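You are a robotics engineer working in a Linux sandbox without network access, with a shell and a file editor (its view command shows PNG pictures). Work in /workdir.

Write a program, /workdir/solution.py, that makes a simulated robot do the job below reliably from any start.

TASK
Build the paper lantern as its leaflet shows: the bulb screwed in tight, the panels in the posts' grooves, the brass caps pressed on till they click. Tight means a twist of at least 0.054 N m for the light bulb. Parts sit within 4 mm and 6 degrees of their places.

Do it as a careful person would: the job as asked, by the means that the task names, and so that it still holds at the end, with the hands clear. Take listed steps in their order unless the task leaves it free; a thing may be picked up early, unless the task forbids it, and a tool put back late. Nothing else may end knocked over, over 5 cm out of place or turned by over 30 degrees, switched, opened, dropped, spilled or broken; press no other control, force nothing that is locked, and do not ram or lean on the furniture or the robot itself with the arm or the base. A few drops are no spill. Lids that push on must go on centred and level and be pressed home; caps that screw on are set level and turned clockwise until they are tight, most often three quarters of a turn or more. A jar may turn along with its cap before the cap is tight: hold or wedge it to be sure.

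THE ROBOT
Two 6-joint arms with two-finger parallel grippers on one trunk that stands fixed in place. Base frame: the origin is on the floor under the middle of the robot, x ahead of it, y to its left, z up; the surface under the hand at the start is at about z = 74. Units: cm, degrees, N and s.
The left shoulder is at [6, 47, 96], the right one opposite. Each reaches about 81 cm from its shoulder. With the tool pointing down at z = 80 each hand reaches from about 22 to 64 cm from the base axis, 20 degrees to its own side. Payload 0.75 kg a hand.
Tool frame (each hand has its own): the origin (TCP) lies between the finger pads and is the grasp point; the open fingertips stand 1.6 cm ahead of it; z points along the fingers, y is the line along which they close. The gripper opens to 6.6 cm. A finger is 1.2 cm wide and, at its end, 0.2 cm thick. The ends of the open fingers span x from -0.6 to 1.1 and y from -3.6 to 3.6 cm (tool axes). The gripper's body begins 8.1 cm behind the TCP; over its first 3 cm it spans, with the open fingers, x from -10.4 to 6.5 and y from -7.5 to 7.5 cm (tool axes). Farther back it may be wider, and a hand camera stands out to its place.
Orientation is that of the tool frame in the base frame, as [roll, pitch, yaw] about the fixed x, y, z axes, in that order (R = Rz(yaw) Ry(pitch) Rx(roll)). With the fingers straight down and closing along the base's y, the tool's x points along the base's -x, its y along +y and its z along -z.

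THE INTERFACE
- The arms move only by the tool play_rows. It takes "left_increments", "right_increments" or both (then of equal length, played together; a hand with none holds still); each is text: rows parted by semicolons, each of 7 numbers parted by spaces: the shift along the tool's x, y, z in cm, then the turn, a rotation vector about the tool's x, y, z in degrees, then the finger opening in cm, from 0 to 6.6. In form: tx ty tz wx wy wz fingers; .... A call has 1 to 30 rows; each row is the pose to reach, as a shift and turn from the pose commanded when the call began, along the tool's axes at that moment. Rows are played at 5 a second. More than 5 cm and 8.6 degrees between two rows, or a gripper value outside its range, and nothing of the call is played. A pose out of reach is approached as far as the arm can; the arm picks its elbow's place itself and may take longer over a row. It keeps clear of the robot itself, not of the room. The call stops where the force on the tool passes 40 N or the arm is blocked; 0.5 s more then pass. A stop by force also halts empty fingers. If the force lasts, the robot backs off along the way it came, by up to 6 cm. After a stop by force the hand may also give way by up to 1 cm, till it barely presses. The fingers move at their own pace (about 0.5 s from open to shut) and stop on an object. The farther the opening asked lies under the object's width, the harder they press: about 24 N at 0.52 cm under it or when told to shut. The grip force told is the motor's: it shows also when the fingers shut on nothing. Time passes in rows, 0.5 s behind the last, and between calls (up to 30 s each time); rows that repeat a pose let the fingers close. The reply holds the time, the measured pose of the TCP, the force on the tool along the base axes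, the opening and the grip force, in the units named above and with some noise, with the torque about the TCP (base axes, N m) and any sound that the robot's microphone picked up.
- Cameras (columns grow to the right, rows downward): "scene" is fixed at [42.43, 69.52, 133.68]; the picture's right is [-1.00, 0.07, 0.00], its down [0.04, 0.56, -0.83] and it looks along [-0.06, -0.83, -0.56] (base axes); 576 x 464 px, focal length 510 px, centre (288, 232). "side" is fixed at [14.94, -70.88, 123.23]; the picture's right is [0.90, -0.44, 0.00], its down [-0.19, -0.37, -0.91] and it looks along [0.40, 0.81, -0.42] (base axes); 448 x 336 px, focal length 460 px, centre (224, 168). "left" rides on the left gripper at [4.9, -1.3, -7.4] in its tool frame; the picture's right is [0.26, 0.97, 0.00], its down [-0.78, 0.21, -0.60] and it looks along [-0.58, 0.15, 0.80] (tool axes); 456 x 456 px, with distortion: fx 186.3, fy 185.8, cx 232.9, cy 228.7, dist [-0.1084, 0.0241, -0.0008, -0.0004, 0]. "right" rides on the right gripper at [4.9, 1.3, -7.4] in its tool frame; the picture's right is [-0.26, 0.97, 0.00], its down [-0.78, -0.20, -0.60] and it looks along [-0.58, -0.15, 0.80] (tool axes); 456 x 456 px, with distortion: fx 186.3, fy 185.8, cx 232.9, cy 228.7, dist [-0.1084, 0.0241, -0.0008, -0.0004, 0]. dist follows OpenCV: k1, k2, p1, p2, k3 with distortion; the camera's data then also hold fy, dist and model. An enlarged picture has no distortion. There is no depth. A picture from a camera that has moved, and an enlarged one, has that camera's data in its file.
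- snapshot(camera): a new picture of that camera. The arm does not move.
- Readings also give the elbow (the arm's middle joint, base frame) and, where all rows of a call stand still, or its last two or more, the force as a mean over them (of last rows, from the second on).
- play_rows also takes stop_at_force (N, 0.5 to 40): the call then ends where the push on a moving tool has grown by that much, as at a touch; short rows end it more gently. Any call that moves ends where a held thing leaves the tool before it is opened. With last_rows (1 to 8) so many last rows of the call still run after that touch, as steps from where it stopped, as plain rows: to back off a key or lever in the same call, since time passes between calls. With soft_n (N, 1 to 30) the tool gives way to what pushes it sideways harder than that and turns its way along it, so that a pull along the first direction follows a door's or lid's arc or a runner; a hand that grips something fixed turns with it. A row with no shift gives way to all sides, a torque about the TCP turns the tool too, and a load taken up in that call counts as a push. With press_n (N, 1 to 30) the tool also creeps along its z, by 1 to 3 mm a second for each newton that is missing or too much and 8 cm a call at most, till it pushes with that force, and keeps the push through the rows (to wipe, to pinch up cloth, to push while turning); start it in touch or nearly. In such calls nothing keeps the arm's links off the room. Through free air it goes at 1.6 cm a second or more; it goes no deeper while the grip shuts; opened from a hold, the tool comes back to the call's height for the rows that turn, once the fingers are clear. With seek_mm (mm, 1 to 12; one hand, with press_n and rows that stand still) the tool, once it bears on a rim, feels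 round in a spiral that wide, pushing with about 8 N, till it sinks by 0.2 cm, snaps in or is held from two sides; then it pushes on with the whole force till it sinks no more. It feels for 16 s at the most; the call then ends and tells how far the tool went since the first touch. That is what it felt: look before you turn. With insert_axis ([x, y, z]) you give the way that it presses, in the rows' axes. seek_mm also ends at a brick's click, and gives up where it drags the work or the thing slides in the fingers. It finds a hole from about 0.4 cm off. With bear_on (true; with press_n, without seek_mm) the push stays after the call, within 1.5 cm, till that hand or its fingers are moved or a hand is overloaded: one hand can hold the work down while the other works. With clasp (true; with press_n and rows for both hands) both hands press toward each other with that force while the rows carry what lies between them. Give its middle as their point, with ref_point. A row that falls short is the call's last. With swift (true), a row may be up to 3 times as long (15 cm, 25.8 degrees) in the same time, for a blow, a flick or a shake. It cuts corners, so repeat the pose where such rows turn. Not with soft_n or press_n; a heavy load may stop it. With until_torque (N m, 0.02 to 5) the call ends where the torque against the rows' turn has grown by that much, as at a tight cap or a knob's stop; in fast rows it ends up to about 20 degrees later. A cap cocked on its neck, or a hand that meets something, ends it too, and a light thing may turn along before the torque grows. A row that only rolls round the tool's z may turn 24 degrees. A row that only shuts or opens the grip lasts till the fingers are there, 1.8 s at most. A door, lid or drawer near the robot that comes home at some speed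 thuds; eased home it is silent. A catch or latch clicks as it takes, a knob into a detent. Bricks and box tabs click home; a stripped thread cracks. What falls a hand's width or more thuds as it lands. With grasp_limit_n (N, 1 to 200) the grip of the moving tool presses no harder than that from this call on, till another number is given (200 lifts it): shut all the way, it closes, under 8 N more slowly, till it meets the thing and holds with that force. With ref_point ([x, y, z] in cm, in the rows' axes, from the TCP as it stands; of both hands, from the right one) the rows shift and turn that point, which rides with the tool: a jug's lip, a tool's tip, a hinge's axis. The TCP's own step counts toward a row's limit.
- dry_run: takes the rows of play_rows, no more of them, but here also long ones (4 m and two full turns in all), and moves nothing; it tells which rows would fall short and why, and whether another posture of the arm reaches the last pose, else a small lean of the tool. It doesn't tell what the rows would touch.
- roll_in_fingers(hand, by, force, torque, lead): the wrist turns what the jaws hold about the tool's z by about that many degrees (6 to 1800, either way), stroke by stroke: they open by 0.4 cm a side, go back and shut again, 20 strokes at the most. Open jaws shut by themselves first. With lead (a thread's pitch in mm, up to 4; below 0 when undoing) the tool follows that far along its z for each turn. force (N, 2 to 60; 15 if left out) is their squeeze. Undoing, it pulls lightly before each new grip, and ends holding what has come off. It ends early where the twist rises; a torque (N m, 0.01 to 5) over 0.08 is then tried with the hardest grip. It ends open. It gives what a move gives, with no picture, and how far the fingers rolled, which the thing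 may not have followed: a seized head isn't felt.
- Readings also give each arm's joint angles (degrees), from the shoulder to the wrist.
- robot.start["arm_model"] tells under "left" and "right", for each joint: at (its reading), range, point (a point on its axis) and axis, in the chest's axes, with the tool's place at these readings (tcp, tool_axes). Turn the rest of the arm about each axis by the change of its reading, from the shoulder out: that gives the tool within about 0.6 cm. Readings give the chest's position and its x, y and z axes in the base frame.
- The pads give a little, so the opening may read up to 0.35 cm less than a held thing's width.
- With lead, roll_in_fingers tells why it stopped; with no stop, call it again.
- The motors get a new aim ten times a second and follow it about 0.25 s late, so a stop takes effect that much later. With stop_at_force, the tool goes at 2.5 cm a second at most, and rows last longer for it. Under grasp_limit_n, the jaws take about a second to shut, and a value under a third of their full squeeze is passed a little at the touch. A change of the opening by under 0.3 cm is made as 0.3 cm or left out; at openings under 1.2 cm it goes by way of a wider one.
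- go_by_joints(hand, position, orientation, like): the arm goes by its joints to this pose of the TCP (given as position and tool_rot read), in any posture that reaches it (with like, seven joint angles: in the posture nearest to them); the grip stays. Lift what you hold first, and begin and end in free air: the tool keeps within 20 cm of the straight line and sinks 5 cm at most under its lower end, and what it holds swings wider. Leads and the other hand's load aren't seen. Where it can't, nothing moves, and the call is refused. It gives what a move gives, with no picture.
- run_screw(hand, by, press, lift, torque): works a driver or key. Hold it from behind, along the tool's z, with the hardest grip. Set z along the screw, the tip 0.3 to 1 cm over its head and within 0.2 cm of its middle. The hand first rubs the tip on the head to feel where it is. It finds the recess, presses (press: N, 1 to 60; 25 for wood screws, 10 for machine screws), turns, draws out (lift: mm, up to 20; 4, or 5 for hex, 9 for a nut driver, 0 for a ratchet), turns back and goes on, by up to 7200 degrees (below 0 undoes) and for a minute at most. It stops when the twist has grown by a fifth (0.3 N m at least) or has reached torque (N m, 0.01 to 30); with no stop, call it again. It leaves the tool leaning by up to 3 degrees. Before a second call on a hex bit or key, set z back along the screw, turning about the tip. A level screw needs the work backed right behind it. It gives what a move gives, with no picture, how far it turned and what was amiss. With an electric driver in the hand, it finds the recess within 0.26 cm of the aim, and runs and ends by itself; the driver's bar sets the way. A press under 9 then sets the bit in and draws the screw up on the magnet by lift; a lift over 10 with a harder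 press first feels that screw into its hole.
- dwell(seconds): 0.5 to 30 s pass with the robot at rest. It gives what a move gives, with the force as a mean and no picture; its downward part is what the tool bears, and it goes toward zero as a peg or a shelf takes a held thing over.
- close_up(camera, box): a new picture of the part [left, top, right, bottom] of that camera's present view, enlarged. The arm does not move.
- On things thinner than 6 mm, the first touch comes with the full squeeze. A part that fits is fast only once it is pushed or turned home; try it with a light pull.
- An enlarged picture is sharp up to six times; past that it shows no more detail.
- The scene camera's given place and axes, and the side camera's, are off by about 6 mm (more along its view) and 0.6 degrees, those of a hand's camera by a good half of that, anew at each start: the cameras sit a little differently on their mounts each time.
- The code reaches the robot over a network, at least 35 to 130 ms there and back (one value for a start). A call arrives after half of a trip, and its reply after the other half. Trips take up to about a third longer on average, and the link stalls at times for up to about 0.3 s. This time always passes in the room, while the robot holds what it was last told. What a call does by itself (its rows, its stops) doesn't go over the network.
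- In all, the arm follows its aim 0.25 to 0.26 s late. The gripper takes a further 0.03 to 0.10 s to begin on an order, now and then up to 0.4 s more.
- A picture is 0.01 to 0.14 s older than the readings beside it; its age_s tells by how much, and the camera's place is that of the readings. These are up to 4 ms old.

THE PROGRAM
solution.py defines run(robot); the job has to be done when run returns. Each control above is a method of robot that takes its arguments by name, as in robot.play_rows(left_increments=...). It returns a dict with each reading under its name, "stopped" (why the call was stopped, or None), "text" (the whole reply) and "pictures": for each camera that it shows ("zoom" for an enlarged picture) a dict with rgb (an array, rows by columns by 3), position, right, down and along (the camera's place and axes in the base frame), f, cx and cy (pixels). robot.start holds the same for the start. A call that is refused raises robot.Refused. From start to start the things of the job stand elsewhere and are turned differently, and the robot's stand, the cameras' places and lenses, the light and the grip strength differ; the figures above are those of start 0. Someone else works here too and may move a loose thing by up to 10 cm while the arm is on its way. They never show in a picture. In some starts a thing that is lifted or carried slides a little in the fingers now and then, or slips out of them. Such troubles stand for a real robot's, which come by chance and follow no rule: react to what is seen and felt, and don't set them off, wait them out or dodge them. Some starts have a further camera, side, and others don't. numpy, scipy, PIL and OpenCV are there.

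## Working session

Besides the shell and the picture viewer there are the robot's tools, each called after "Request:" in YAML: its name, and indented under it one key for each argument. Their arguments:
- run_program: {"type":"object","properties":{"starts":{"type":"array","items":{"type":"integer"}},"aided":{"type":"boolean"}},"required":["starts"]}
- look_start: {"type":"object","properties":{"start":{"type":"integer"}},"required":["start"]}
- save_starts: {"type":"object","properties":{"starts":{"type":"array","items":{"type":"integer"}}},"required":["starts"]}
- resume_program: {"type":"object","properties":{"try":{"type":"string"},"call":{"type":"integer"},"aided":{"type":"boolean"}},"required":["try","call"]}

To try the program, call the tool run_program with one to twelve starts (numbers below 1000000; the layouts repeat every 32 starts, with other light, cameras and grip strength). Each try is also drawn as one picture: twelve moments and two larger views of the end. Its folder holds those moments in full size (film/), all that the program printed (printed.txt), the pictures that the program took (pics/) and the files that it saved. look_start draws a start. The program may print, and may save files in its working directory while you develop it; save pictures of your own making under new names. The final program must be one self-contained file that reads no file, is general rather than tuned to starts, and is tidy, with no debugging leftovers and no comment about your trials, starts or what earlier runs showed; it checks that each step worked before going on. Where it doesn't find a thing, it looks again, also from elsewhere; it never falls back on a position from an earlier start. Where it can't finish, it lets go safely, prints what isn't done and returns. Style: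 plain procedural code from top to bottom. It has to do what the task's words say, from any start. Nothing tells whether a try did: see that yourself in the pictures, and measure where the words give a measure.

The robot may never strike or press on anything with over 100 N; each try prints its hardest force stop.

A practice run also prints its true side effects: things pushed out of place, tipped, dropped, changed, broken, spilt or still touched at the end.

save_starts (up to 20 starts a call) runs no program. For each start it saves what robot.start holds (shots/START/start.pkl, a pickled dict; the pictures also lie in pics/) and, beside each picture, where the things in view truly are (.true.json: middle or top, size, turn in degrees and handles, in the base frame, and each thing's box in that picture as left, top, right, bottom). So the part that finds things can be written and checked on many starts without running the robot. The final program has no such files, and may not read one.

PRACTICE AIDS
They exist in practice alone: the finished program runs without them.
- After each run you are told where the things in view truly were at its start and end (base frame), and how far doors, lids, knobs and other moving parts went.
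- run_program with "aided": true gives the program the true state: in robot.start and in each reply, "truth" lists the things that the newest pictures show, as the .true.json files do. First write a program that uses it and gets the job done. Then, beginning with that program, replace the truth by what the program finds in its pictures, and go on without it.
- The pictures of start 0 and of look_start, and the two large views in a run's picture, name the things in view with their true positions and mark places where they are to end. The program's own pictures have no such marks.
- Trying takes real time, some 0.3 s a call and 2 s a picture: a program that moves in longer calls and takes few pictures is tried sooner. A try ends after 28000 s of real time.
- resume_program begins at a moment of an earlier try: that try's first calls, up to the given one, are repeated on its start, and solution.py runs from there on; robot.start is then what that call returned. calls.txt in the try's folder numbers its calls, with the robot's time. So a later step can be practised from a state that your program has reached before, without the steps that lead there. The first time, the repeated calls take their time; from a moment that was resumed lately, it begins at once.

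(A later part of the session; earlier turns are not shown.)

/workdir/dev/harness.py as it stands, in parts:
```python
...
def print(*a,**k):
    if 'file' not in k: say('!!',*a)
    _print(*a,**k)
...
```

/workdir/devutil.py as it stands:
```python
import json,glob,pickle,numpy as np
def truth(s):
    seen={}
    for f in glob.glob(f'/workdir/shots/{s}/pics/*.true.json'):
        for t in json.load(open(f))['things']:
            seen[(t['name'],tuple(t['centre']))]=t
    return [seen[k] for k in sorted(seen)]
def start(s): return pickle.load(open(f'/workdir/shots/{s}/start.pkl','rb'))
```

```bash
cd /workdir && cat src/k_site.py src/l_job.py dev/harness.py dev/s_survey.py dev/mock.py dev/tools.py
```

```text
# ---------------------------------------------------------------- a site where the arms can build
# The base seldom lies where all its sides can be reached, so it is moved first, and what is in the way before it.

def imagine_built(cell, site, kind):
    """The cell as it will be, with the base at a site, when the parts of a kind have their turn."""
    trial = copy_of(cell)
    trial["poses"]["base"] = site
    for earlier in list(GOALS)[:list(GOALS).index(kind)]:
        for name, goals in zip(parts(cell, earlier), GOALS[earlier]):
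            trial["poses"][name], trial["parents"][name] = goals[0], "base"
    return trial


def fitting_ease(cell, kind, sites, most):
    """For each site, how easily the posts or the panels get there, each to the seat that suits it."""
    names = parts(cell, kind)
    table = np.full((len(names), 4, len(sites)), -30.0)
    for hand in HANDS:
        taking = np.array([ease_of_taking(cell, hand, name) for name in names])
        tried = np.where((taking >= np.sort(taking)[:, -60:-59]) & np.isfinite(taking), 0, -np.inf).max(0)
        for k, goals in enumerate(GOALS[kind]):
            goals = goals if most else goals[:2]
            costs = np.tile(drop_costs(goals), len(sites))[:, None]
            there = ease(cell, hand, names[0], (sites[:, None] @ goals).reshape(-1, 4, 4), "held", tried - costs, RISE[kind], most)
            there = there.reshape(len(sites), len(goals), -1).max(1)
            table[:, k] = np.maximum(table[:, k], (taking[:, None] + there).max(2))
    return np.max([table[range(len(names)), order].sum(0) for order in itertools.permutations(range(4), len(names))], 0)


def distances_to(cell, name, sites):
    return gaps([(sites, SHAPES["base"]["boxes"])], box_list([(pose_of(cell, name), shape_of(name)["boxes"])]))


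def best_taking(cell, name):
    return max(ease_of_taking(cell, hand, name).max() for hand in HANDS)


def in_the_way(cell, site):
    """The loose parts that lie on a site, or that could no longer be taken with the lantern standing there."""
    return [name for name in parts(cell, "frame", "bulb", "cap") if distances_to(cell, name, site[None])[0] < 0.8 or (
        best_taking(imagine_built(cell, site, kind_of(name)), name) < min(-6, best_taking(cell, name) - 2))]


def best_clearing(cell, name, site):
    """The best move that takes a part off a site."""
    kept_free = dict(cell, reserved=[(site, np.array([block(9, 9, 0, 20)], float))])
    return best_relay(kept_free, name, site @ np.concatenate(GOALS[kind_of(name)]), imagine_built(cell, site, kind_of(name)))


def site_ease(cell, site):
    clear = copy_of(cell)
    moved = in_the_way(cell, site)
    result = sum(max(best_taking(cell, name), -60) - RELAY_COST for name in moved)
    result -= 60 * ("frame" in moved and best_clearing(cell, "frame", site)[0] == -np.inf)
    for name in moved:
        del clear["poses"][name]
    for name in parts(clear, "bulb", "frame", "cap"):
        result += max(best_taking(imagine_built(clear, site, kind_of(name)), name), -60) / 2
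    if not np.allclose(site, pose_of(cell, "base")):
        result += max(best_move(clear, "base", site @ turn_z(all_round(4)))[0], -2 * RELAY_COST) - RELAY_COST
    over = site @ shift(0, 0, BULB_TIGHT + 6.5)
    result -= 60 * (max(free_stroke(imagine_built(clear, site, "bulb"), hand, over)[0] for hand in HANDS) < 50 * DEG)
    return result + sum(fitting_ease(imagine_built(clear, site, kind), kind, site[None], 1200)[0] for kind in ("post", "panel"))


def choose_site(cell):
    rack = pose_of(cell, "racks")
    sites = (shift(*table_spots(cell, 1.5).T)[:, None] @ turn_z(all_round(6, np.pi / 2))).reshape(-1, 4, 4)
    fixed = box_list(cell["scenery"] + loose_bodies(cell, parts(cell, *RESTS)))
    on_table = apply(inverse(rack) @ sites, np.c_[7 * CORNERS, np.zeros(4)])[..., 0].min(1) > TABLE_EDGE
    sites = np.r_[[pose_of(cell, "base")], sites[on_table & (gaps([(sites, SHAPES["base"]["boxes"])], fixed) > 0.9)]]
    upright = sites @ shift(0, 0, BULB_TIGHT + 5.5)
    scores = np.max([reach_ease(cell, hand, upright[:, None] @ tool_turn(all_round(3), 0), 1, 35 * DEG).max(1) for hand in HANDS], 0)
    sites, scores = sites[np.isfinite(scores)], scores[np.isfinite(scores)]
    for name in parts(cell, "frame", "bulb", "cap"):
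        distance = distances_to(cell, name, sites)
        scores -= np.clip((4 - distance) / 3, 0, 1) * (RELAY_COST if best_taking(cell, name) > -np.inf else 30)
    unbuilt = imagine_built(cell, shift(0, 0, -50), "panel")
    scores += np.concatenate([fitting_ease(unbuilt, "panel", sites[k:k + 200], 0) for k in range(0, len(sites), 200)])
    scores += RELAY_COST * np.isclose(sites, pose_of(cell, "base")).all((1, 2))
    best, best_ease = None, -np.inf
    for count in range(40):
        if not scores.max(initial=-np.inf) - 7 > best_ease or (count >= 10 and best_ease > -40):
            break
        site = sites[np.argmax(scores)]
        best_ease, best = max((best_ease, best), (site_ease(cell, site), site), key=lambda pair: pair[0])
        turns = np.abs(wrap(heading(sites[:, :3, 0]) - heading(site[:3, 0]), np.pi / 2))
        scores[np.linalg.norm(sites[:, :2, 3] - site[:2, 3], axis=1) + 10 * turns < 4] = -np.inf
    insist(best is not None, "there is no site within reach")
    return best


def clear_site(cell, site):
    for _ in range(16):
        for name in list(cell["lost"]):
            locate(cell, name)
        names = [name for name in parts(cell, *GOALS) if holder_of(cell, name)] or in_the_way(cell, site)
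        if not names:
            return
        (score, hand, grip, place), name = max(((best_clearing(cell, name, site), name) for name in names),
                                               key=lambda move: move[0][0])
        insist(score > -np.inf, f"{name} cannot be moved out of the way")
        if holder_of(cell, name):
            put_down(cell, hand, place)
        else:
            pick_up(cell, hand, name, grip)


def set_base(cell, site):
    """Clears the site and puts the base there."""
    clear_site(cell, site)
    goals = site @ turn_z(all_round(4))
    for _ in range(3):
        misses = np.linalg.norm(apply(goals, (7, 7, 0)) - apply(pose_of(cell, "base"), (7, 7, 0)), axis=1)
        if misses.min() < 1.0 and np.linalg.norm(site[:3, 3] - pose_of(cell, "base")[:3, 3]) < 0.7:
            return
        hand, k = fetch(cell, "base", goals)
        put_down(cell, hand, goals[k])
        locate(cell, "base")


# ---------------------------------------------------------------- the job

SETTERS = {"bulb": set_bulb, "post": set_post, "panel": set_panel, "frame": set_top_frame, "cap": set_cap}


def park(cell):
    for hand in HANDS:
        travel(cell, hand, PARKED[hand], opening=None if cell["arms"][hand]["holds"] else 6.6)


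def find(cell, names):
    missing = find_parts(cell, [name for name in names if name not in cell["poses"]])
    insist(not missing, " and ".join(missing) + " not found")


def survey(cell):
    """Finds the kit, and learns from the base where the hands and the cameras really are."""
    persist(cell, find, ["racks", "base"])
    for hand in HANDS:
        persist(cell, calibrate, hand)
        travel(cell, hand, PARKED[hand])
    set_scenery(cell)
    persist(cell, read_grooves)
    park(cell)
    persist(cell, find, KIT)
    set_scenery(cell)


def next_pair(cell, kind):
    """Which part to fit next and where, so that the others can still be fitted; seats far from the arms come first."""
    names = [name for name in KIT if kind_of(name) == kind and name not in cell["fitted"].values()]
    seats = [k for k in range(len(GOALS[kind])) if (kind, k) not in cell["fitted"]]
    for name in names:
        if name in cell["poses"] and holder_of(cell, name):
            return name, cell["bound for"]
        locate(cell, name)
    goals = [seat(cell, local) for local in GOALS[kind]]
    moves = {(name, k): best_move(cell, name, goals[k], drop_costs(goals[k]), RISE[kind]) for name in names for k in seats}
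    floor = -3 * RELAY_COST if kind in RESTS else -40
    pairs = max((list(zip(names, order)) for order in itertools.permutations(seats)),
                key=lambda pairs: sum(max(moves[pair][0], floor) for pair in pairs))
    name, cell["bound for"] = max(pairs, key=lambda pair: max(moves[pair][0], -100) / 3 + np.linalg.norm(
        goals[pair[1]][0, :2, 3] - SHOULDER[moves[pair][1]][:2, 3]) * (kind == "post"))
    return name, cell["bound for"]


def is_seated(cell, name, k):
    """Looks whether a part that has been let go of is at its seat."""
    kind = kind_of(name)
    points = shape_of(name)["boxes"][0]
    seen = sharpen(cell, name, "base", points, 0.1, ["base", name])[name] or sharpen(
        cell, name, "base", points, 0.1, ["base", name], min(HANDS, key=lambda hand: np.linalg.norm(
            pose_of(cell, hand)[:3, 3] - pose_of(cell, name)[:3, 3])))[name]
    offset = inverse(seat(cell, GOALS[kind][k][0])) @ pose_of(cell, name)
    return bool(seen) and np.linalg.norm(offset[:3, 3]) < (0.7 if kind in LYING else 0.4) and offset[2, 2] > np.cos(10 * DEG)


def fit_next(cell, kind):
    name, k = next_pair(cell, kind)
    SETTERS[kind](cell, name, k)
    insist(is_seated(cell, name, k), f"{name} is not at its seat")
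    cell["fitted"][kind, k] = name


def back_off(cell):
    """Opens empty hands and takes the hands out of close quarters."""
    for hand in HANDS:
        arm, tool = cell["arms"][hand], pose_of(cell, hand)
        if gaps(arm_at(cell, hand, joints(cell, hand)[None]), room(cell))[0] < 1:
            if not arm["holds"]:
                set_fingers(cell, hand, min(6.6, max(arm["opening"], arm["width"] + 1.2)))
            go_straight(cell, hand, shift(0, 0, 2) @ tool if arm["holds"] else tool @ shift(0, 0, -3))


def persist(cell, step, *arguments):
    """Does a step, and begins it again where it meets trouble. Gives what the step gives."""
    for attempt in range(5):
        try:
            if attempt:
                back_off(cell)
            return step(cell, *arguments)
        except RuntimeError as trouble:
            print(f"Trouble: {trouble}.")
    raise RuntimeError("a step has failed again and again")


def build(cell, done):
    for hand in HANDS:
        restate_aim(cell, hand)
    set_scenery(cell)
    park(cell)
    survey(cell)
    persist(cell, set_base, choose_site(cell))
    for kind, seats in GOALS.items():
        for _ in seats:
            persist(cell, fit_next, kind)
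            if kind == "cap":
                persist(cell, press_cap, list(cell["fitted"].values())[-1])
        if kind == "bulb":
            persist(cell, screw_bulb)
        done.append(kind)


def give_up(cell):
    """Puts what a hand still holds back where it came from."""
    for hand in HANDS:
        name = cell["arms"][hand]["holds"]
        if name:
            pose, parent = cell["taken from"][name]
            put_down(cell, hand, pose_of(cell, parent) @ pose)


def run(robot):
    cell, done = start_cell(robot), []
    for stage, arguments in ((build, [done]), (give_up, []), (back_off, []), (park, [])):
        try:
            stage(cell, *arguments)
        except (RuntimeError, robot.Refused) as trouble:
            print(f"Stopped: {trouble}.")
    left = [kind for kind in GOALS if kind not in done]
    print("Not done: " + ", ".join(left) + "." if left else "The lantern is built.")
import re,traceback
DEV={'n':0,'t':0,'log':None,'views':0,'t0':time.time(),'last':None,'cell':None}
def say(*a):
    if DEV['log'] is None: DEV['log']=open('log.txt','w');os.makedirs('views',exist_ok=True)
    print('[%d %.0fs]'%(DEV['n'],DEV['t']),*[('%.2f'%x if isinstance(x,float) else x) for x in a],file=DEV['log'],flush=True)
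class Proxy:
    def __init__(s,robot): s.r=robot;s.start=robot.start;s.Refused=robot.Refused
    def __getattr__(s,k):
        def call(**kw):
            try: r=getattr(s.r,k)(**kw)
            except s.Refused as e: say('REFUSED',k,str(e)[:300]);raise
            DEV['n']+=1;DEV['t']=r.get('time_s',DEV['t']);DEV['last']=r
            if k not in('close_up','snapshot'): DEV.setdefault('calls',[]).append((DEV['n'],k,kw,{a:b for a,b in r.items() if a not in('pictures','text','truth')}))
            extra=[l for l in r['text'].splitlines() if not re.match(r'(time_s|left_|right_|chest|left joints|right joints|left joints allow)',l) and l.strip() and 'joints allow' not in l]
            if k not in('close_up','snapshot') and (r['stopped'] or extra): say('   reply',k,(' | '.join(extra) or r['stopped'])[:300])
            return r
        return call
def bare(cell): return dict(copy_of(cell),robot=None,lenses={k:{a:b for a,b in v.items() if a in('camera','dist','focal','centre','size')} for k,v in cell['lenses'].items()})
def checkpoint(cell,label):
    pickle.dump((DEV['n'],label,bare(cell)),open('cp_%04d.pkl'%DEV['n'],'wb'));say('CHECKPOINT',label)
def restore(robot,path):
    n,label,cell=pickle.load(open(path,'rb'));DEV['n']=n;cell['robot']=robot;note(cell,robot.start)
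    for h in HANDS:
        a=cell['arms'][h];a.setdefault('lift',0)
        if 'goal' not in a: a['goal']=joints(cell,h);a['trim']=np.zeros(6)
    return cell
_take_view=take_view
def take_view(cell,camera,points):
    v=_take_view(cell,camera,points);v['id']=DEV['n'];v['fits']=[]
    if DEV['log'] is None: say('')
    c=bare(cell);c['doubt']=c['doubt'].astype(np.float32) if 0 else c['doubt'][:6*len(c['slots']),:6*len(c['slots'])]
    pickle.dump((c,v),open('views/%04d.pkl'%v['id'],'wb'));Image.fromarray(v['rgb']).save('views/%04d.jpg'%v['id'],quality=88);return v
_match_shape=match_shape
def match_shape(view,shape,pose,spread,screens=()):
    f=_match_shape(view,shape,pose,spread,screens);DEV.setdefault('fits',[]).append((pose,f));return f
_measure=measure
def measure(cell,view,name,leeway=None):
    DEV['fits']=[];q=_measure(cell,view,name,leeway);F=DEV['fits'];wide=bool(q and len(F)>1 and F[1][1] and F[1][1]['quality']==q);pose,f=F[int(wide)]
    if 'id' in view:
        if f:
            say('   see',view['id'],view['camera'].split()[0],name,'q%.2f n%d s%.0f'%(f['quality'],f['count'],f['surprise']),('WIDER' if wide else '') if q else 'REJECTED',f['twist'][:3],(f['twist'][3:]/DEG).round(1))
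            view['fits'].append((pose@from_twist(f['twist']),f));Image.fromarray(draw(view,view['fits'])).save('views/%04d.jpg'%view['id'],quality=88)
        else: say('   see',view['id'],view['camera'].split()[0],name,'hidden')
    return q
def Q(q): return {k:v and round(float(v),2) for k,v in q.items()}
def brief(T): return '%s yaw %.1f tilt %.1f'%(T[:3,3],heading(T[:3,0] if abs(T[2,2])>.7 else T[:3,2])/DEG,np.arccos(np.clip(T[2,2],-1,1))/DEG)
def guarded(f):
    def run(robot):
        try: f(Proxy(robot))
        except Exception: say(traceback.format_exc());print(traceback.format_exc()[-700:])
        pickle.dump(DEV.get('calls'),open('calls.pkl','wb'))
        say('END real %.0fs cpu %.0fs'%(time.time()-DEV['t0'],time.process_time()))
    return run
import sys;sys.path.insert(0,'/workdir')
from devutil import truth as saved_truth,start as saved_start
def which_start(robot):
    for s in range(32):
        if os.path.exists(f'/workdir/shots/{s}') and np.allclose(saved_start(s)['pictures']['scene']['position'],robot.start['pictures']['scene']['position'],atol=.02): return s

def lean_of(T): return 'lean %d az %d'%(round(np.arccos(min(1,-T[2,2]))/DEG*(1 if T[2,0]<=0 else -1)),round(heading(T[:3,2])/DEG))
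def rel(cell,name,place):
    t=to_twist(inverse(place)@pose_of(cell,name));return 'mm %s deg %s'%((t[:3]*10).round(1),(t[3:]/DEG).round(1))
def photo(cell,camera,points,r=1): return take_view(cell,camera+' camera',round_about(points,r))

def traced(name,show=None,after=None):
    f=globals()[name]
    def g(cell,*a,**k):
        if show: say(name,*show(cell,*a,**k))
        r=f(cell,*a,**k)
        if after: say('  ->',name,*after(r,cell,*a,**k))
        return r
    g.__name__=name;globals()[name]=g
def held(cell,h): return cell['arms'][h]['holds']
traced('pick_up',lambda c,h,n,g,*a:(h,n,lean_of(pose_of(c,n)@GRIPS[kind_of(n)]['taken'][g]),'at',GRIPS[kind_of(n)]['held'][g][:3,3],brief(pose_of(c,n))),lambda r,c,h,*a:('width',c['arms'][h]['width']))
traced('put_down',lambda c,h,p:(h,brief(p)))
traced('let_go',lambda c,h,*a:(h,held(c,h),brief(pose_of(c,held(c,h))),lean_of(pose_of(c,h))))
traced('hover',None,lambda r,c,h,p,*a,**k:(rel(c,held(c,h),p),))
traced('ease_in',None,lambda r,c,h,*s,**k:(rel(c,held(c,h),s[-1][0]),'F',s[-1][1],'read',c['arms'][h]['force']))
traced('line_up',None,lambda r,c,h,onto,pts,*a,**k:(onto,'sd %.3f'%point_doubt(c,onto,held(c,h),pts),rel(c,held(c,h),pose_of(c,onto))))
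traced('in_grooves',None,lambda r,c,h,side:(r,[apply(inverse(pose_of(c,c['fitted']['post',k%4])),apply(pose_of(c,held(c,h)),PANEL_FEET))[:,:2].round(2).tolist() for k in (side,side+1)]))
traced('examine',None,lambda r,c,cam,n,g,spot:(cam,n,spot[:2],r,brief(pose_of(c,n)) if r else ''))
traced('choose_site',None,lambda r,c:(brief(r),'cpu %.0f'%time.process_time()))
traced('is_seated',None,lambda r,c,n,k:(n,k,r,rel(c,n,seat(c,GOALS[kind_of(n)][k][0])) if n in c['poses'] else ''))
traced('calibrate',None,lambda r,c,h,*a:(h,c['angles'][h+' offsets']/DEG,'sd',np.sqrt(np.diag(c['doubt'])[slot(c,h+' offsets')])/DEG))
traced('note_grooves',None,lambda r,c,v,n:(n,c['unread'].get(n,'read yaw %.0f'%(heading(pose_of(c,n)[:3,0])/DEG))))
traced('lose',lambda c,n:(n,))
traced('travel',None,None)
_persist=persist
def persist(cell,step,*a):
    say('=====',step.__name__,*[x if isinstance(x,str) else '' for x in a]);r=_persist(cell,step,*a)
    if step.__name__ in('fit_next','set_base','screw_bulb','press_cap'): checkpoint(cell,step.__name__+' '+str(len(cell['fitted'])))
    return r
_print=print
def print(*a,**k):
    if 'file' not in k: say('!!',*a)
    _print(*a,**k)
def layout_of(cell):
    b=pose_of(cell,'base')[:2,3];r=pose_of(cell,'racks')[:2,3]
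    d={s:true_parts(saved_truth(s)) for s in range(32) if os.path.exists(f'/workdir/shots/{s}')}
    s=min(d,key=lambda s:np.linalg.norm(d[s]['base'][:2,3]-b)+np.linalg.norm(d[s]['post 1'][:2,3]+(0,7.8)-r)+abs(wrap(heading(d[s]['base'][:3,0])-heading(pose_of(cell,'base')[:3,0]),np.pi/2))*10)
    return s,d[s]
def compare(cell):
    s,P=layout_of(cell);out=['layout %d'%s]
    for n in KIT:
        if n not in cell['poses']: out.append(n+' MISSING');continue
        T=pose_of(cell,n);k=kind_of(n);m=lambda T:corners_of_shape(SHAPES[k],T).mean(0)
        U=min((P[o] for o in P if kind_of(o)==k),key=lambda U:np.linalg.norm(m(U)-m(T)));ax=2 if k in LYING else 0
        e=np.linalg.norm((m(U)-m(T))[:2]);a=wrap(heading(T[:3,ax])-heading(U[:3,ax]),{'base':np.pi/2,'frame':np.pi,'panel':np.pi}.get(k,2*np.pi))/DEG
        out.append('%s %.1f/%.0f%s'%(n.replace(' ',''),e,a,'<<<' if e>1.2 or abs(a)>8 else ''))
    say('COMPARE',*out)
@guarded
def run(robot):
    cell=start_cell(robot)
    for hand in HANDS: restate_aim(cell,hand)
    set_scenery(cell);park(cell)
    try: survey(cell)
    finally:
        if 'base' in cell['poses'] and 'racks' in cell['poses']: compare(cell)
    checkpoint(cell,'surveyed')
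# kinematic mock: ideal joints and perception; tests the planning of the whole job
exec(open('/workdir/dev/lib.py').read())
V=os.environ.get('V')
def lean_of(T): return round(np.arccos(min(1,-T[2,2]))/DEG*(1 if T[2,0]<=0 else -1)),round(heading(T[:3,2])/DEG)
LOG=[];ST={}
def restate_aim(cell,hand): cell['arms'][hand].update(trim=np.zeros(6),way=np.zeros(6),goal=joints(cell,hand),aim=joints(cell,hand))
def follow(cell,hand,way,pace=3,hold=0,opening=None,**k):
    arm=cell['arms'][hand];way=finely(way,.7)
    if opening is not None: arm['width']=arm['opening']=opening
    lim=np.minimum(way-(JOINT_RANGE[0]-DEG*np.array([10,10,8,10,8,8])),JOINT_RANGE[1]+DEG*np.array([10,3,5,10,5,8])-way)
    if lim.min()<0: LOG.append('LIMIT j%d %.0f'%(np.argmin(lim.min(0))+1,lim.min()/DEG))
    b=arm_bodies(hand,link_poses(shoulder(cell,hand),way),arm['width'])
    g=gaps(b[:-2],room(cell,more=arm_at(cell,OTHER[hand],joints(cell,OTHER[hand])))).min()
    if g<.3: LOG.append('CLOSE %.1f in %s'%(g,sys._getframe(3).f_code.co_name))
    ST['len']=ST.get('len',0)+np.linalg.norm(np.diff(way,axis=0)*JOINT_REACH,axis=1).sum()
    arm['read']=way[-1];arm['goal']=arm['aim']=way[-1];return {'stopped':None}
def give(*a): return np.zeros(6)
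def play(cell,hand,aims,opening=None,**k):
    arm=cell['arms'][hand]
    if opening is not None: arm['opening']=opening;arm['width']=opening or (3.3 if sys._getframe(2).f_code.co_name=='screw_bulb' else arm['width']-1.3 if arm['width']>2 else .4)
    if sys._getframe(1).f_code.co_name=='screw_bulb': cell['poses']['bulb']=shift(0,0,BULB_TIGHT)@turn_z(0)
    return {hand+'_ft_torque':[0,0,.2],'stopped':None}
def sharpen(cell,name,against,points,tol,names,*a,**k): return dict.fromkeys(names,.8)
def point_doubt(*a): return 0
def survey(cell): put_truth(cell,ST['truth'])
_pu=take_hold
def take_hold(cell,hand,name,g):
    LOG.append('%s:%s%s'%(hand[0].upper(),name,lean_of(pose_of(cell,name)@GRIPS[kind_of(name)]['taken'][g])));_pu(cell,hand,name,g)
_lg=let_go
def let_go(cell,hand,pose,c,parent=None):
    LOG[-1]+='>%s%s'%('' if parent else '[%.0f,%.0f]'%tuple(pose[:2,3]),lean_of(pose_of(cell,hand)));_lg(cell,hand,pose,c,parent)
_ei=ease_in
def ease_in(cell,hand,*s,**k):
    cell['snaps']+=s[-1][1][2]<-6;return _ei(cell,hand,*s,**k)
_is=is_seated
def is_seated(cell,name,k): return True
_cs=choose_site
def choose_site(cell):
    t=time.time();s=_cs(cell);LOG.append('SITE (%.1f,%.1f|%.0f) %.1f t%.0f'%(*s[:2,3],heading(s[:3,0])/DEG,site_ease(cell,s),time.time()-t));return s
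_fs=screw_bulb
def screw_bulb(cell):
    over=shift(*apply(pose_of(cell,'bulb'),(0,0,5.7)));LOG.append('stroke %d'%(max(free_stroke(cell,h,over)[0] for h in HANDS)/DEG));_fs(cell)
_print=print
def print(*a): LOG.append('!! '+' '.join(map(str,a)))
if __name__=='__main__':
  for s in map(int,sys.argv[1:]):
    LOG.clear();ST.clear();ST['truth']=truth(s);t=time.time();run(Fake(start(s)))
    _print(s,'t%.0f len%.0f'%(time.time()-t,ST['len']),' '.join(l.replace(', ',',') for l in LOG if V or l[1]!=':' or '[' in l),flush=True)
import pickle,time,json,glob,os
from PIL import Image
np.set_printoptions(precision=2,suppress=True,linewidth=200)
KIND={'lantern base':'base','lantern top frame':'frame','lantern post':'post','paper panel':'panel','brass post cap':'cap','light bulb':'bulb'}
def truepose(t):
    n=t['name'];x,y,z=t['centre'];a=t['yaw']*DEG
    if 'bulb' in n: return shift(x,y,z)@turn_z(a+np.pi)@turn_y(t['tilt']*DEG)@shift(0,0,-t['size'][2]/2)
    if 'cap' in n: return shift(x,y,z)@turn_z(a)@turn_y(t['tilt']*DEG)@shift(0,0,-t['size'][2]/2)
    return flat_pose(x,y,a,z-t['size'][2]/2)
def true_parts(tru):
    out={};cnt={}
    for t in sorted(tru,key=lambda t:(t['name'],t['centre'])):
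        k=KIND.get(t['name'])
        if k:
            cnt[k]=cnt.get(k,0)+1;out[k if k in('base','frame','bulb') else '%s %d'%(k,cnt[k])]=truepose(t)
    return out
def put_truth(cell,tru):
    P=true_parts(tru)
    for n,T in P.items():
        k=kind_of(n);set_frame(cell,n,T,{'panel':doubt((.05,.3,.03),(2,.2,.5)),'cap':doubt(.06,1),'bulb':doubt(.2,2),'post':doubt((.05,.05,.03),(.3,.3,1))}.get(k,doubt((.05,.05,.01),(.05,.05,.5))))
    p=P['post 1'][:3,3];set_frame(cell,'racks',flat_pose(p[0],p[1]+7.8,0),doubt(.05,.1))
    if 'set_scenery' in globals(): set_scenery(cell)
def loadpic(f):
    p=json.load(open(f[:-4]+'.json'));p['rgb']=np.array(Image.open(f).convert('RGB'));return p
def draw(view,items,scale=1):
    im=cv2.resize(view['rgb'],None,fx=scale,fy=scale,interpolation=cv2.INTER_CUBIC)
    for pose,fit in items:
        px=(to_pixels(view,apply(pose,fit['samples'][0]))+0.5)*scale-0.5
        for p,a in zip(px,fit['agree']): cv2.circle(im,tuple(np.round(p*8).astype(int)),6,(0,255,0) if a>0.4 else (255,0,0),-1,cv2.LINE_AA,3)
    return im
def drawboxes(im,view,cam,bodies,col=(0,255,255),scale=1):
    for pose,boxes in bodies:
        for lo,hi in boxes:
            for l in prism(np.array([hi[:2],(lo[0],hi[1]),lo[:2],(hi[0],lo[1])]),lo[2],hi[2]):
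                P=apply(inverse(cam)@pose,np.linspace(l[0],l[1],6))
                if (P[:,2]>1).all(): cv2.polylines(im,[np.round(((to_pixels(view,P)+.5)*scale-.5)*8).astype(np.int32)],False,col,1,cv2.LINE_AA,3)
    return im
def grid(ims,cols,out='/tmp/m.png',size=None):
    if size: ims=[cv2.resize(i,None,fx=size/max(i.shape[:2]),fy=size/max(i.shape[:2]),interpolation=cv2.INTER_AREA) for i in ims]
    h=max(i.shape[0] for i in ims);w=max(i.shape[1] for i in ims);W=np.zeros((h*((len(ims)+cols-1)//cols),w*cols,3),np.uint8)
    for k,i in enumerate(ims): W[k//cols*h:k//cols*h+i.shape[0],k%cols*w:k%cols*w+i.shape[1]]=i
    Image.fromarray(W).save(out)
class Fake:
    Refused=ValueError
    def __init__(s,st): s.start=st
def loadview(run,n):
    c,v=pickle.load(open(glob.glob(f'/workdir/runs/{run}*/views/%04d.pkl'%n)[0],'rb'));P=np.zeros((216,216));k=len(c['doubt']);P[:k,:k]=c['doubt'];c['doubt']=P;return c,v
def rect(v,pose,o,ex,ey,W,H,s=40):
    u,w=np.meshgrid(np.arange(W*s)/s,np.arange(H*s)/s);P=np.array(o)+u[...,None]*np.array(ex)+w[...,None]*np.array(ey)
    px=to_pixels(v,apply(pose,P.reshape(-1,3))).reshape(P.shape[:2]+(2,)).astype(np.float32)
    im=cv2.remap(v['rgb'],px[...,0],px[...,1],cv2.INTER_CUBIC)
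    for k in range(W): cv2.line(im,(k*s,0),(k*s,8),(0,255,255))
    for k in range(H): cv2.line(im,(0,k*s),(8,k*s),(0,255,255))
    return im
```

```bash
cd /workdir && ./lg 023 | grep -v "   see " | cut -c1-250 | sed -n '38,200p'; ls runs/023_start0 | head -30
```

```text
[81 162s]   -> examine left camera bulb [58.63  2.19] True [52.87  4.47 74.8 ] yaw -4.5 tilt 78.8
[81 162s] COMPARE layout 0 base 0.2/-0 bulb 29.7/103<<< frame 0.2/-0 post1 0.2/1 post2 0.2/1 post3 0.2/-2 post4 0.3/-89<<< panel1 0.3/-0 panel2 0.3/-0 panel3 0.3/-0 panel4 0.3/-0 cap1 0.1/-2 cap2 0.2/0 cap3 0.3/-3 cap4 0.3/-1
[81 162s] CHECKPOINT surveyed
[81 162s] END real 223s cpu 35s
== /workdir/runs/023_start1/log.txt
[4 7s] ===== find 
[6 7s]   -> examine scene camera racks [ 33.5 -11.5] False 
[7 7s]   -> examine scene camera base [ 53.5 -16.5] True [ 53.48 -17.86  74.  ] yaw 3.2 tilt 0.0
[9 7s]   -> examine side camera racks [35.  -5.5] True [35.43 -5.01 74.  ] yaw -0.3 tilt 0.0
[9 7s] ===== calibrate left
[26 58s]   -> calibrate left [ 0.25 -0.16 -0.12 -0.58  1.24  0.31] sd [0.58 0.28 0.19 0.09 0.11 0.35]
[27 61s] ===== calibrate right
[43 110s]   -> calibrate right [ 0.19  0.07  0.29 -0.26  0.67  0.54] sd [0.57 0.16 0.12 0.07 0.08 0.35]
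[44 115s] ===== read_grooves
[46 122s]   -> note_grooves post 1 read yaw -90
[46 122s]   -> note_grooves post 2 [1.   0.64]
[46 122s]   -> note_grooves post 3 [-0.55  0.92]
[46 122s]   -> note_grooves post 4 read yaw -93
[48 126s]   -> note_grooves post 2 read yaw -4
[48 126s]   -> note_grooves post 3 read yaw 91
[50 135s] ===== find 
[52 135s]   -> examine scene camera bulb [ 32.04 -36.38] True [ 32.53 -33.44  74.81] yaw -108.2 tilt 79.3
[53 135s]   -> examine scene camera frame [ 54.54 -35.96] True [ 54.9  -36.87  74.  ] yaw 68.1 tilt 0.1
[54 135s]   -> examine scene camera cap 1 [ 42.57 -27.92] True [ 41.85 -26.78  74.85] yaw -51.3 tilt 92.2
[55 135s]   -> examine scene camera cap 2 [ 37.1 -17.9] True [ 36.99 -17.08  74.85] yaw -92.3 tilt 91.3
[56 135s]   -> examine scene camera cap 3 [ 37.56 -29.9 ] True [ 36.66 -29.83  74.85] yaw -8.6 tilt 90.0
[58 135s]   -> examine side camera cap 4 [ 38.07 -28.4 ] True [ 38.8  -29.74  74.86] yaw -165.4 tilt 90.3
[58 135s] COMPARE layout 1 base 0.3/0 bulb 0.4/1 frame 0.2/0 post1 0.4/-0 post2 0.4/-4 post3 0.3/1 post4 0.4/-3 panel1 0.4/-0 panel2 0.4/0 panel3 0.4/-0 panel4 0.4/-0 cap1 0.3/2 cap2 0.4/1 cap3 0.3/1 cap4 0.7/-155<<<
[58 135s] CHECKPOINT surveyed
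[58 135s] END real 178s cpu 24s
== /workdir/runs/023_start13/log.txt
[4 7s] ===== find 
[6 7s]   -> examine scene camera racks [37.5 15.5] True [36.54 15.13 74.  ] yaw -0.1 tilt 0.0
[7 7s]   -> examine scene camera base [51.5 -1.5] True [51.54 -0.68 73.99] yaw -1.4 tilt 0.0
[7 7s] ===== calibrate left
[26 71s]   -> calibrate left [ 0.57  0.36 -0.28 -0.22  1.36 -1.58] sd [0.61 0.21 0.16 0.07 0.1  0.35]
[27 78s] ===== calibrate right
[45 134s]   -> calibrate right [ 1.14  0.16 -0.14 -3.81  0.61  4.08] sd [0.59 0.22 0.17 0.08 0.08 0.35]
[46 140s] ===== read_grooves
[48 144s]   -> note_grooves post 1 [-0.22 -1.  ]
[48 144s]   -> note_grooves post 2 [0.07 0.83]
[48 144s]   -> note_grooves post 3 read yaw 93
[48 144s]   -> note_grooves post 4 read yaw -178
[50 147s]   -> note_grooves post 1 read yaw -89
[50 147s]   -> note_grooves post 2 read yaw 2
[52 151s] ===== find 
[54 151s]   -> examine scene camera bulb [ 29.17 -25.48] True [ 26.09 -27.61  74.8 ] yaw 30.6 tilt 75.3
[55 151s]   -> examine scene camera frame [ 53.13 -16.88] True [ 53.31 -17.4   74.  ] yaw 9.0 tilt 0.2
[56 151s]   -> examine scene camera cap 1 [37.56  1.06] True [36.42  0.35 74.85] yaw 23.9 tilt 90.1
[57 151s]   -> examine scene camera cap 2 [31.06  1.03] True [31.32 -1.08 74.85] yaw 121.4 tilt 89.9
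[59 151s]   -> examine side camera cap 3 [31.56  1.03] False 
[60 151s]   -> examine side camera cap 3 [39.06  2.06] True [37.54  1.32 74.85] yaw 25.4 tilt 90.0
[61 151s]   -> examine side camera cap 4 [62.59 -6.34] True [62.62 -6.33 74.86] yaw 79.8 tilt 90.4
[61 151s] COMPARE layout 13 base 0.1/-0 bulb 0.3/1 frame 0.2/0 post1 0.1/1 post2 0.0/2 post3 0.0/3 post4 0.1/-88<<< panel1 0.1/0 panel2 0.1/1 panel3 0.1/1 panel4 0.1/0 cap1 0.1/-0 cap2 0.1/0 cap3 0.9/1 cap4 0.8/2
[61 151s] CHECKPOINT surveyed
[61 151s] END real 205s cpu 29s
== /workdir/runs/023_start5/log.txt
[4 6s] ===== find 
[6 6s]   -> examine scene camera base [69.   1.5] False 
[7 6s]   -> examine scene camera base [70.  7.] False 
[9 6s]   -> examine side camera racks [35.  21.5] True [35.74 20.38 74.  ] yaw 0.6 tilt 0.0
[10 6s]   -> examine side camera base [47.5 11. ] True [48.02  8.49 74.  ] yaw 7.9 tilt 0.1
[10 6s] ===== calibrate left
[28 67s]   -> calibrate left [-0.03 -0.63 -0.08 -1.45  1.05 -5.06] sd [0.72 0.21 0.15 0.07 0.1  0.35]
[29 70s] ===== calibrate right
[48 133s]   -> calibrate right [-0.16 -0.39 -0.29 -0.24  0.77  3.55] sd [0.59 0.24 0.17 0.1  0.08 0.35]
[49 137s] ===== read_grooves
[51 142s]   -> note_grooves post 1 [1. 0.]
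[51 142s]   -> note_grooves post 2 [0.49 1.  ]
[51 142s]   -> note_grooves post 3 read yaw 94
[51 142s]   -> note_grooves post 4 read yaw -180
[53 146s]   -> note_grooves post 1 read yaw -89
[53 146s]   -> note_grooves post 2 read yaw 1
[55 149s] ===== find 
[57 149s]   -> examine scene camera bulb [ 58.25 -20.11] False 
[58 149s]   -> examine scene camera frame [ 43.19 -12.23] False 
[59 149s]   -> examine scene camera frame [42.11 -1.73] False 
[60 149s]   -> examine scene camera cap 1 [33.63 -4.3 ] False 
[62 149s]   -> examine side camera bulb [63.64 -5.07] False 
[63 149s]   -> examine side camera bulb [69.11 -1.02] False 
[64 149s]   -> examine side camera frame [ 51.68 -11.16] True [ 50.73 -13.2   73.98] yaw 3.8 tilt 0.0
[65 149s]   -> examine side camera cap 1 [34.13 -4.3 ] True [32.73 -4.35 74.86] yaw 5.7 tilt 89.8
[66 149s]   -> examine side camera cap 2 [29.9  25.67] True [28.83 24.61 74.85] yaw 34.6 tilt 91.0
[67 149s]   -> examine side camera cap 3 [32.62 -2.81] False 
[70 157s]   -> examine right camera bulb [62.62 -2.57] True [60.37 -7.92 74.81] yaw 79.7 tilt 73.7
[71 157s]   -> examine right camera cap 3 [67.53  7.96] True [68.14  7.41 74.84] yaw 140.7 tilt 91.1
[82 181s]   -> examine left camera cap 4 [68.54  6.97] True [66.6   8.12 74.85] yaw -14.3 tilt 90.3
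[82 181s] COMPARE layout 5 base 0.2/-0 bulb 0.4/5 frame 0.3/1 post1 0.2/1 post2 0.3/1 post3 0.3/4 post4 0.3/-90<<< panel1 0.4/0 panel2 0.4/0 panel3 0.5/1 panel4 0.4/0 cap1 0.2/2 cap2 0.3/-1 cap3 0.2/-1 cap4 0.7/-156<<<
[82 181s] CHECKPOINT surveyed
[82 181s] END real 240s cpu 32s
calls.pkl
calls.txt
cp_0081.pkl
film
film.png
log.txt
pics
printed.txt
solution.py
views
```

```bash
cd /workdir && ./vw 023_start0 3 456 46r 48r 18 20 22 52 && python3 - <<'E'
from devutil import *
for s in (0,1,5,13):
    print(s,[(t['name'][-5:],[round(x,1) for x in t['centre'][:2]],round(t['yaw'])) for t in truth(s) if 'post' in t['name'] or 'bulb' in t['name']])
E
```

```text
Traceback (most recent call last):
  File "/workdir/./vw", line 10, in <module>
    else: im=np.array(Image.open(glob.glob(f'/workdir/runs/{run}*/views/{n:04d}.jpg')[0]))
                                 ~~~~~~~~~~~~~~~~~~~~~~~~~~~~~~~~~~~~~~~~~~~~~~~~~~~~^^^
IndexError: list index out of range
```

View /tmp/m.png

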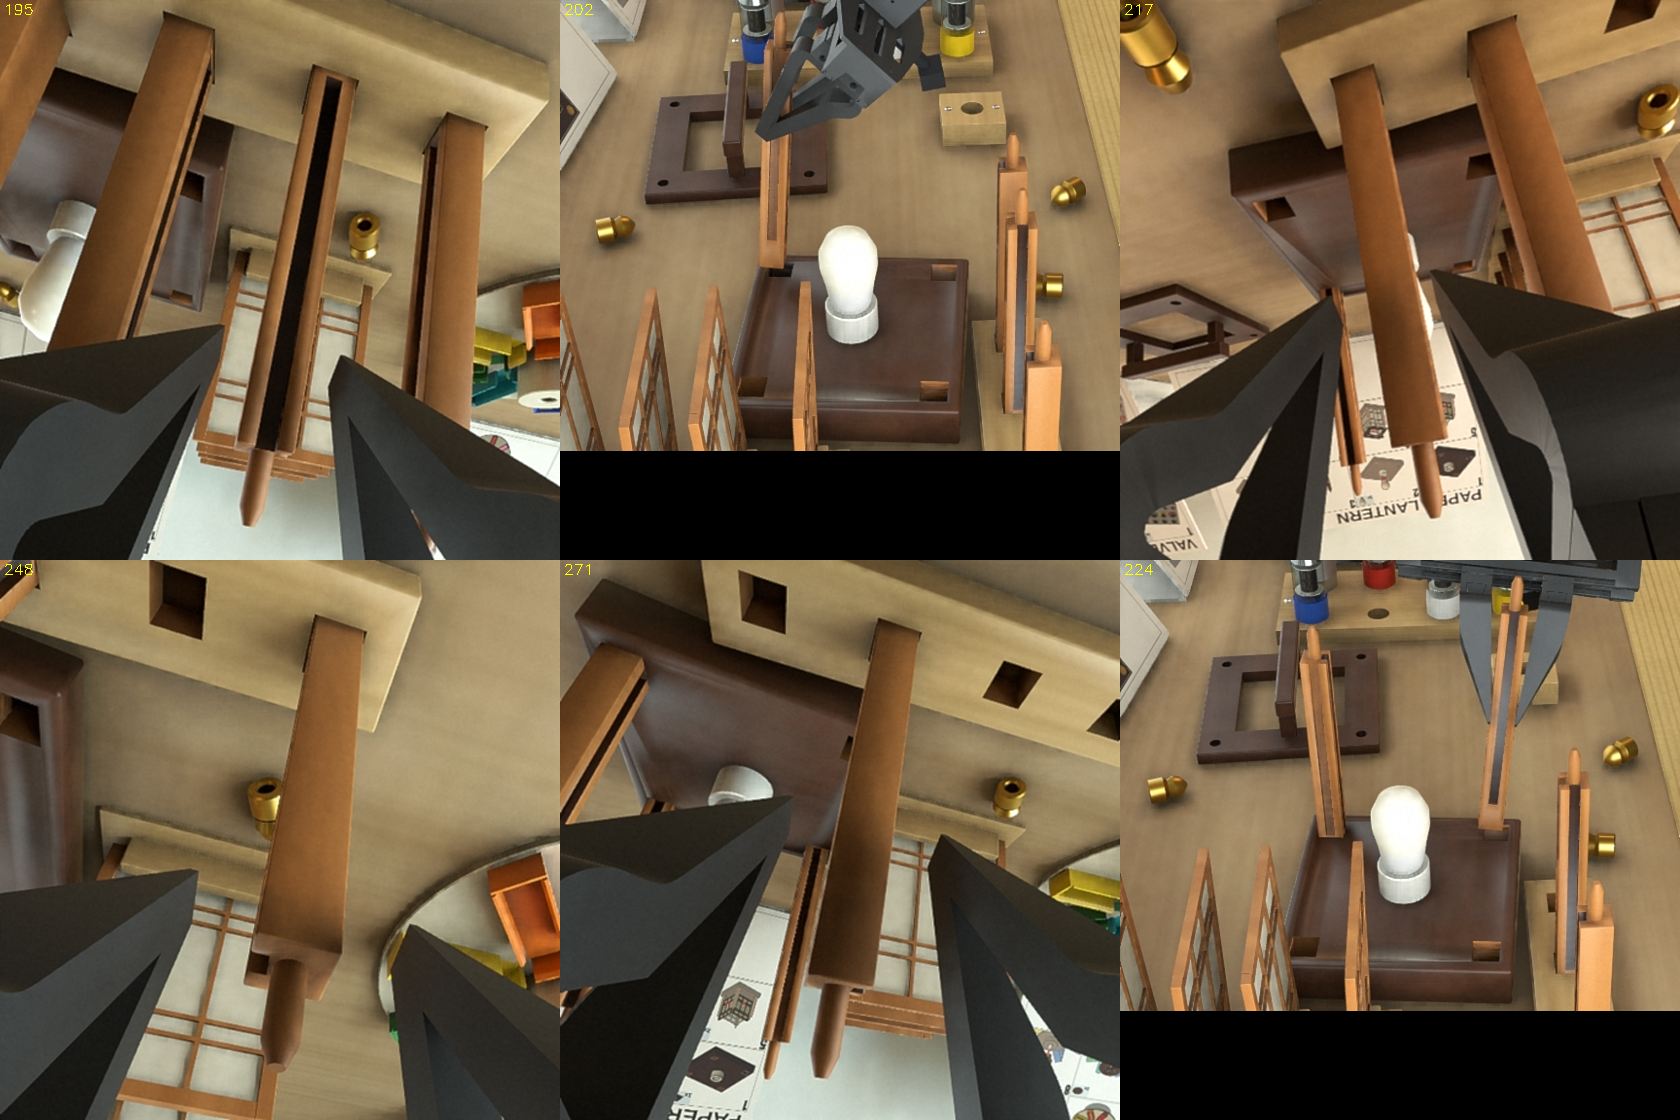

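```bash
cd /workdir && ls runs/023_start0/views | grep jpg | tr '\n' ' '; ./vw 023_start0 3 456 46 48 20 22 52 81 ; python3 - <<'E'
from devutil import *
for s in (0,1,5,13):
    print(s,[(t['name'][-5:],[round(x,1) for x in t['centre'][:2]],round(t['yaw'])) for t in truth(s) if 'post' in t['name'] or 'bulb' in t['name']])
E
./lg 023_start0 see | sed -n 1,32p
```

```text
0005.jpg 0006.jpg 0007.jpg 0009.jpg 0011.jpg 0014.jpg 0017.jpg 0020.jpg 0022.jpg 0024.jpg 0026.jpg 0029.jpg 0031.jpg 0033.jpg 0035.jpg 0037.jpg 0039.jpg 0041.jpg 0043.jpg 0046.jpg 0048.jpg 0051.jpg 0052.jpg 0053.jpg 0054.jpg 0055.jpg 0056.jpg 0057.jpg 0058.jpg 0059.jpg 0060.jpg 0061.jpg 0062.jpg 0063.jpg 0064.jpg 0066.jpg 0067.jpg 0068.jpg 0069.jpg 0071.jpg 0072.jpg 0073.jpg 0074.jpg 0076.jpg 0077.jpg 0078.jpg 0080.jpg 0081.jpg 0 [('t cap', [29.8, -8.8], 36), ('t cap', [32.6, 1.3], -7), ('t cap', [42.9, 22.5], 21), ('t cap', [62.2, -6.9], -163), (' post', [35.5, 7.7], -90), (' post', [35.5, 12.9], 0), (' post', [35.5, 18.1], 90), (' post', [35.5, 23.3], -90), (' bulb', [41.3, -21.4], 72)]
1 [('t cap', [37.3, -18.5], -93), ('t cap', [38.3, -30.0], -10), ('t cap', [41.8, 6.1], 105), ('t cap', [43.0, -27.9], -53), (' post', [35.5, -12.3], -90), (' post', [35.5, -7.1], 0), (' post', [35.5, -1.9], 90), (' post', [35.5, 3.3], -90), (' bulb', [31.8, -36.8], 71)]
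5 [('t cap', [29.9, 25.1], 36), ('t cap', [33.9, -4.3], 4), ('t cap', [43.3, 20.2], 136), ('t cap', [67.2, 8.1], 142), (' post', [35.5, 12.7], -90), (' post', [35.5, 17.9], 0), (' post', [35.5, 23.1], 90), (' post', [35.5, 28.3], -90), (' bulb', [61.4, -4.5], -105)]
13 [('t cap', [28.3, 15.4], 30), ('t cap', [30.6, 0.2], 121), ('t cap', [37.6, 1.0], 24), ('t cap', [62.3, -5.6], 78), (' post', [35.5, 7.7], -90), (' post', [35.5, 12.9], 0), (' post', [35.5, 18.1], 90), (' post', [35.5, 23.3], -90), (' bulb', [29.3, -25.6], -150)]
== /workdir/runs/023_start0/log.txt
[4 6s] ===== find 
[6 6s]    see 6 scene post 1 q0.77 n95 s2  [ 0.2  -0.68  0.46] [0.1 0.3 1.3]
[6 6s]    see 6 scene post 2 q0.60 n91 s1  [ 0.06 -0.1  -0.11] [0.2 0.4 0.5]
[6 6s]    see 6 scene post 3 q0.75 n66 s2  [ 0.11 -0.23 -0.22] [ 0.1  0.1 -1.4]
[6 6s]    see 6 scene post 4 q0.85 n128 s3  [ 0.2  -0.17 -0.13] [-0.2 -0.2 -0.8]
[6 6s]    see 6 scene panel 1 q0.75 n262 s3  [ 0.13 -0.12  0.16] [-2.   0.  -0.3]
[6 6s]    see 6 scene panel 2 q0.74 n267 s1  [ 0.   -0.05  0.04] [ 1.7  0.  -0.1]
[6 6s]    see 6 scene panel 3 q0.75 n268 s1  [-0.02 -0.06  0.01] [-1.9  0.   0.1]
[6 6s]    see 6 scene panel 4 q0.85 n273 s1  [ 0.01 -0.05  0.03] [1.6 0.  0. ]
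[6 6s]   -> examine scene camera racks [36.  16.5] True [36.13 16.06 74.  ] yaw -0.1 tilt 0.0
[7 6s]    see 7 scene base q0.66 n597 s4  [-0.31  0.28 -0.15] [ 0.  -0.2  3.7]
[7 6s]    see 7 scene base q0.62 n679 s12  [-0.61 -0.8  -0.16] [-0.2 -0.  13.6]
[7 6s]    see 7 scene base q0.21 n716 s12 REJECTED [0.73 1.16 0.1 ] [-0.3  0.1  4.6]
[7 6s]   -> examine scene camera base [50.   0.5] True [49.89  0.82 73.99] yaw 3.6 tilt 0.1
[7 6s] ===== calibrate left
[9 11s]    see 9 left base q0.67 n379 s1  [-0.48 -0.95  0.93] [-1.5  1.3  1.5]
[11 19s]    see 11 left base q0.72 n521 s0  [ 0.15  0.33 -0.  ] [0.1 0.1 0.2]
[14 28s]    see 14 left base q0.68 n405 s1  [-0.23 -0.03 -0.15] [ 0.1 -0.2  0.1]
[17 38s]    see 17 left base q0.64 n449 s2  [-0.09  0.13 -0.09] [-0.1 -0.   0.1]
[20 49s]    see 20 left base q0.18 n388 s5 REJECTED [ 0.18  0.21 -0.13] [0.3 0.1 0.1]
[22 56s]    see 22 left base q0.09 n457 s4 REJECTED [-0.12  0.07 -0.28] [ 0.3  0.1 -0.1]
[24 62s]    see 24 left base q0.10 n520 s3 REJECTED [ 0.09 -0.09  0.21] [ 0.  -0.2 -0.1]
[26 68s]    see 26 left base q0.05 n542 s1 REJECTED [-0.06  0.08 -0.14] [0.1 0.1 0. ]
[26 68s]   -> calibrate left [-0.27 -0.52  0.53  1.52 -0.57  0.9 ] sd [0.68 0.3  0.24 0.1  0.15 0.36]
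[27 74s] ===== calibrate right
[29 78s]    see 29 right base q0.27 n386 s7 REJECTED [3.78 0.22 2.14] [ 1.6 -2.2 -0.2]
[31 82s]    see 31 right base q0.20 n386 s8 REJECTED [4.52 1.49 4.29] [ 1.8 -5.2  0.4]
[33 86s]    see 33 right base q0.23 n369 s11 REJECTED [3.97 0.93 2.75] [ 0.1 -3.6  0.5]
[35 94s]    see 35 right base q0.22 n399 s4 REJECTED [0.53 2.97 2.2 ] [ 3.8 -1.4 -0.6]
[37 101s]    see 37 right base q0.23 n270 s6 REJECTED [-1.2   3.94  0.04] [4.  2.7 3.6]
[39 104s]    see 39 right base q0.24 n334 s7 REJECTED [-0.75  3.03  1.96] [ 0.9 -0.   2.3]
```

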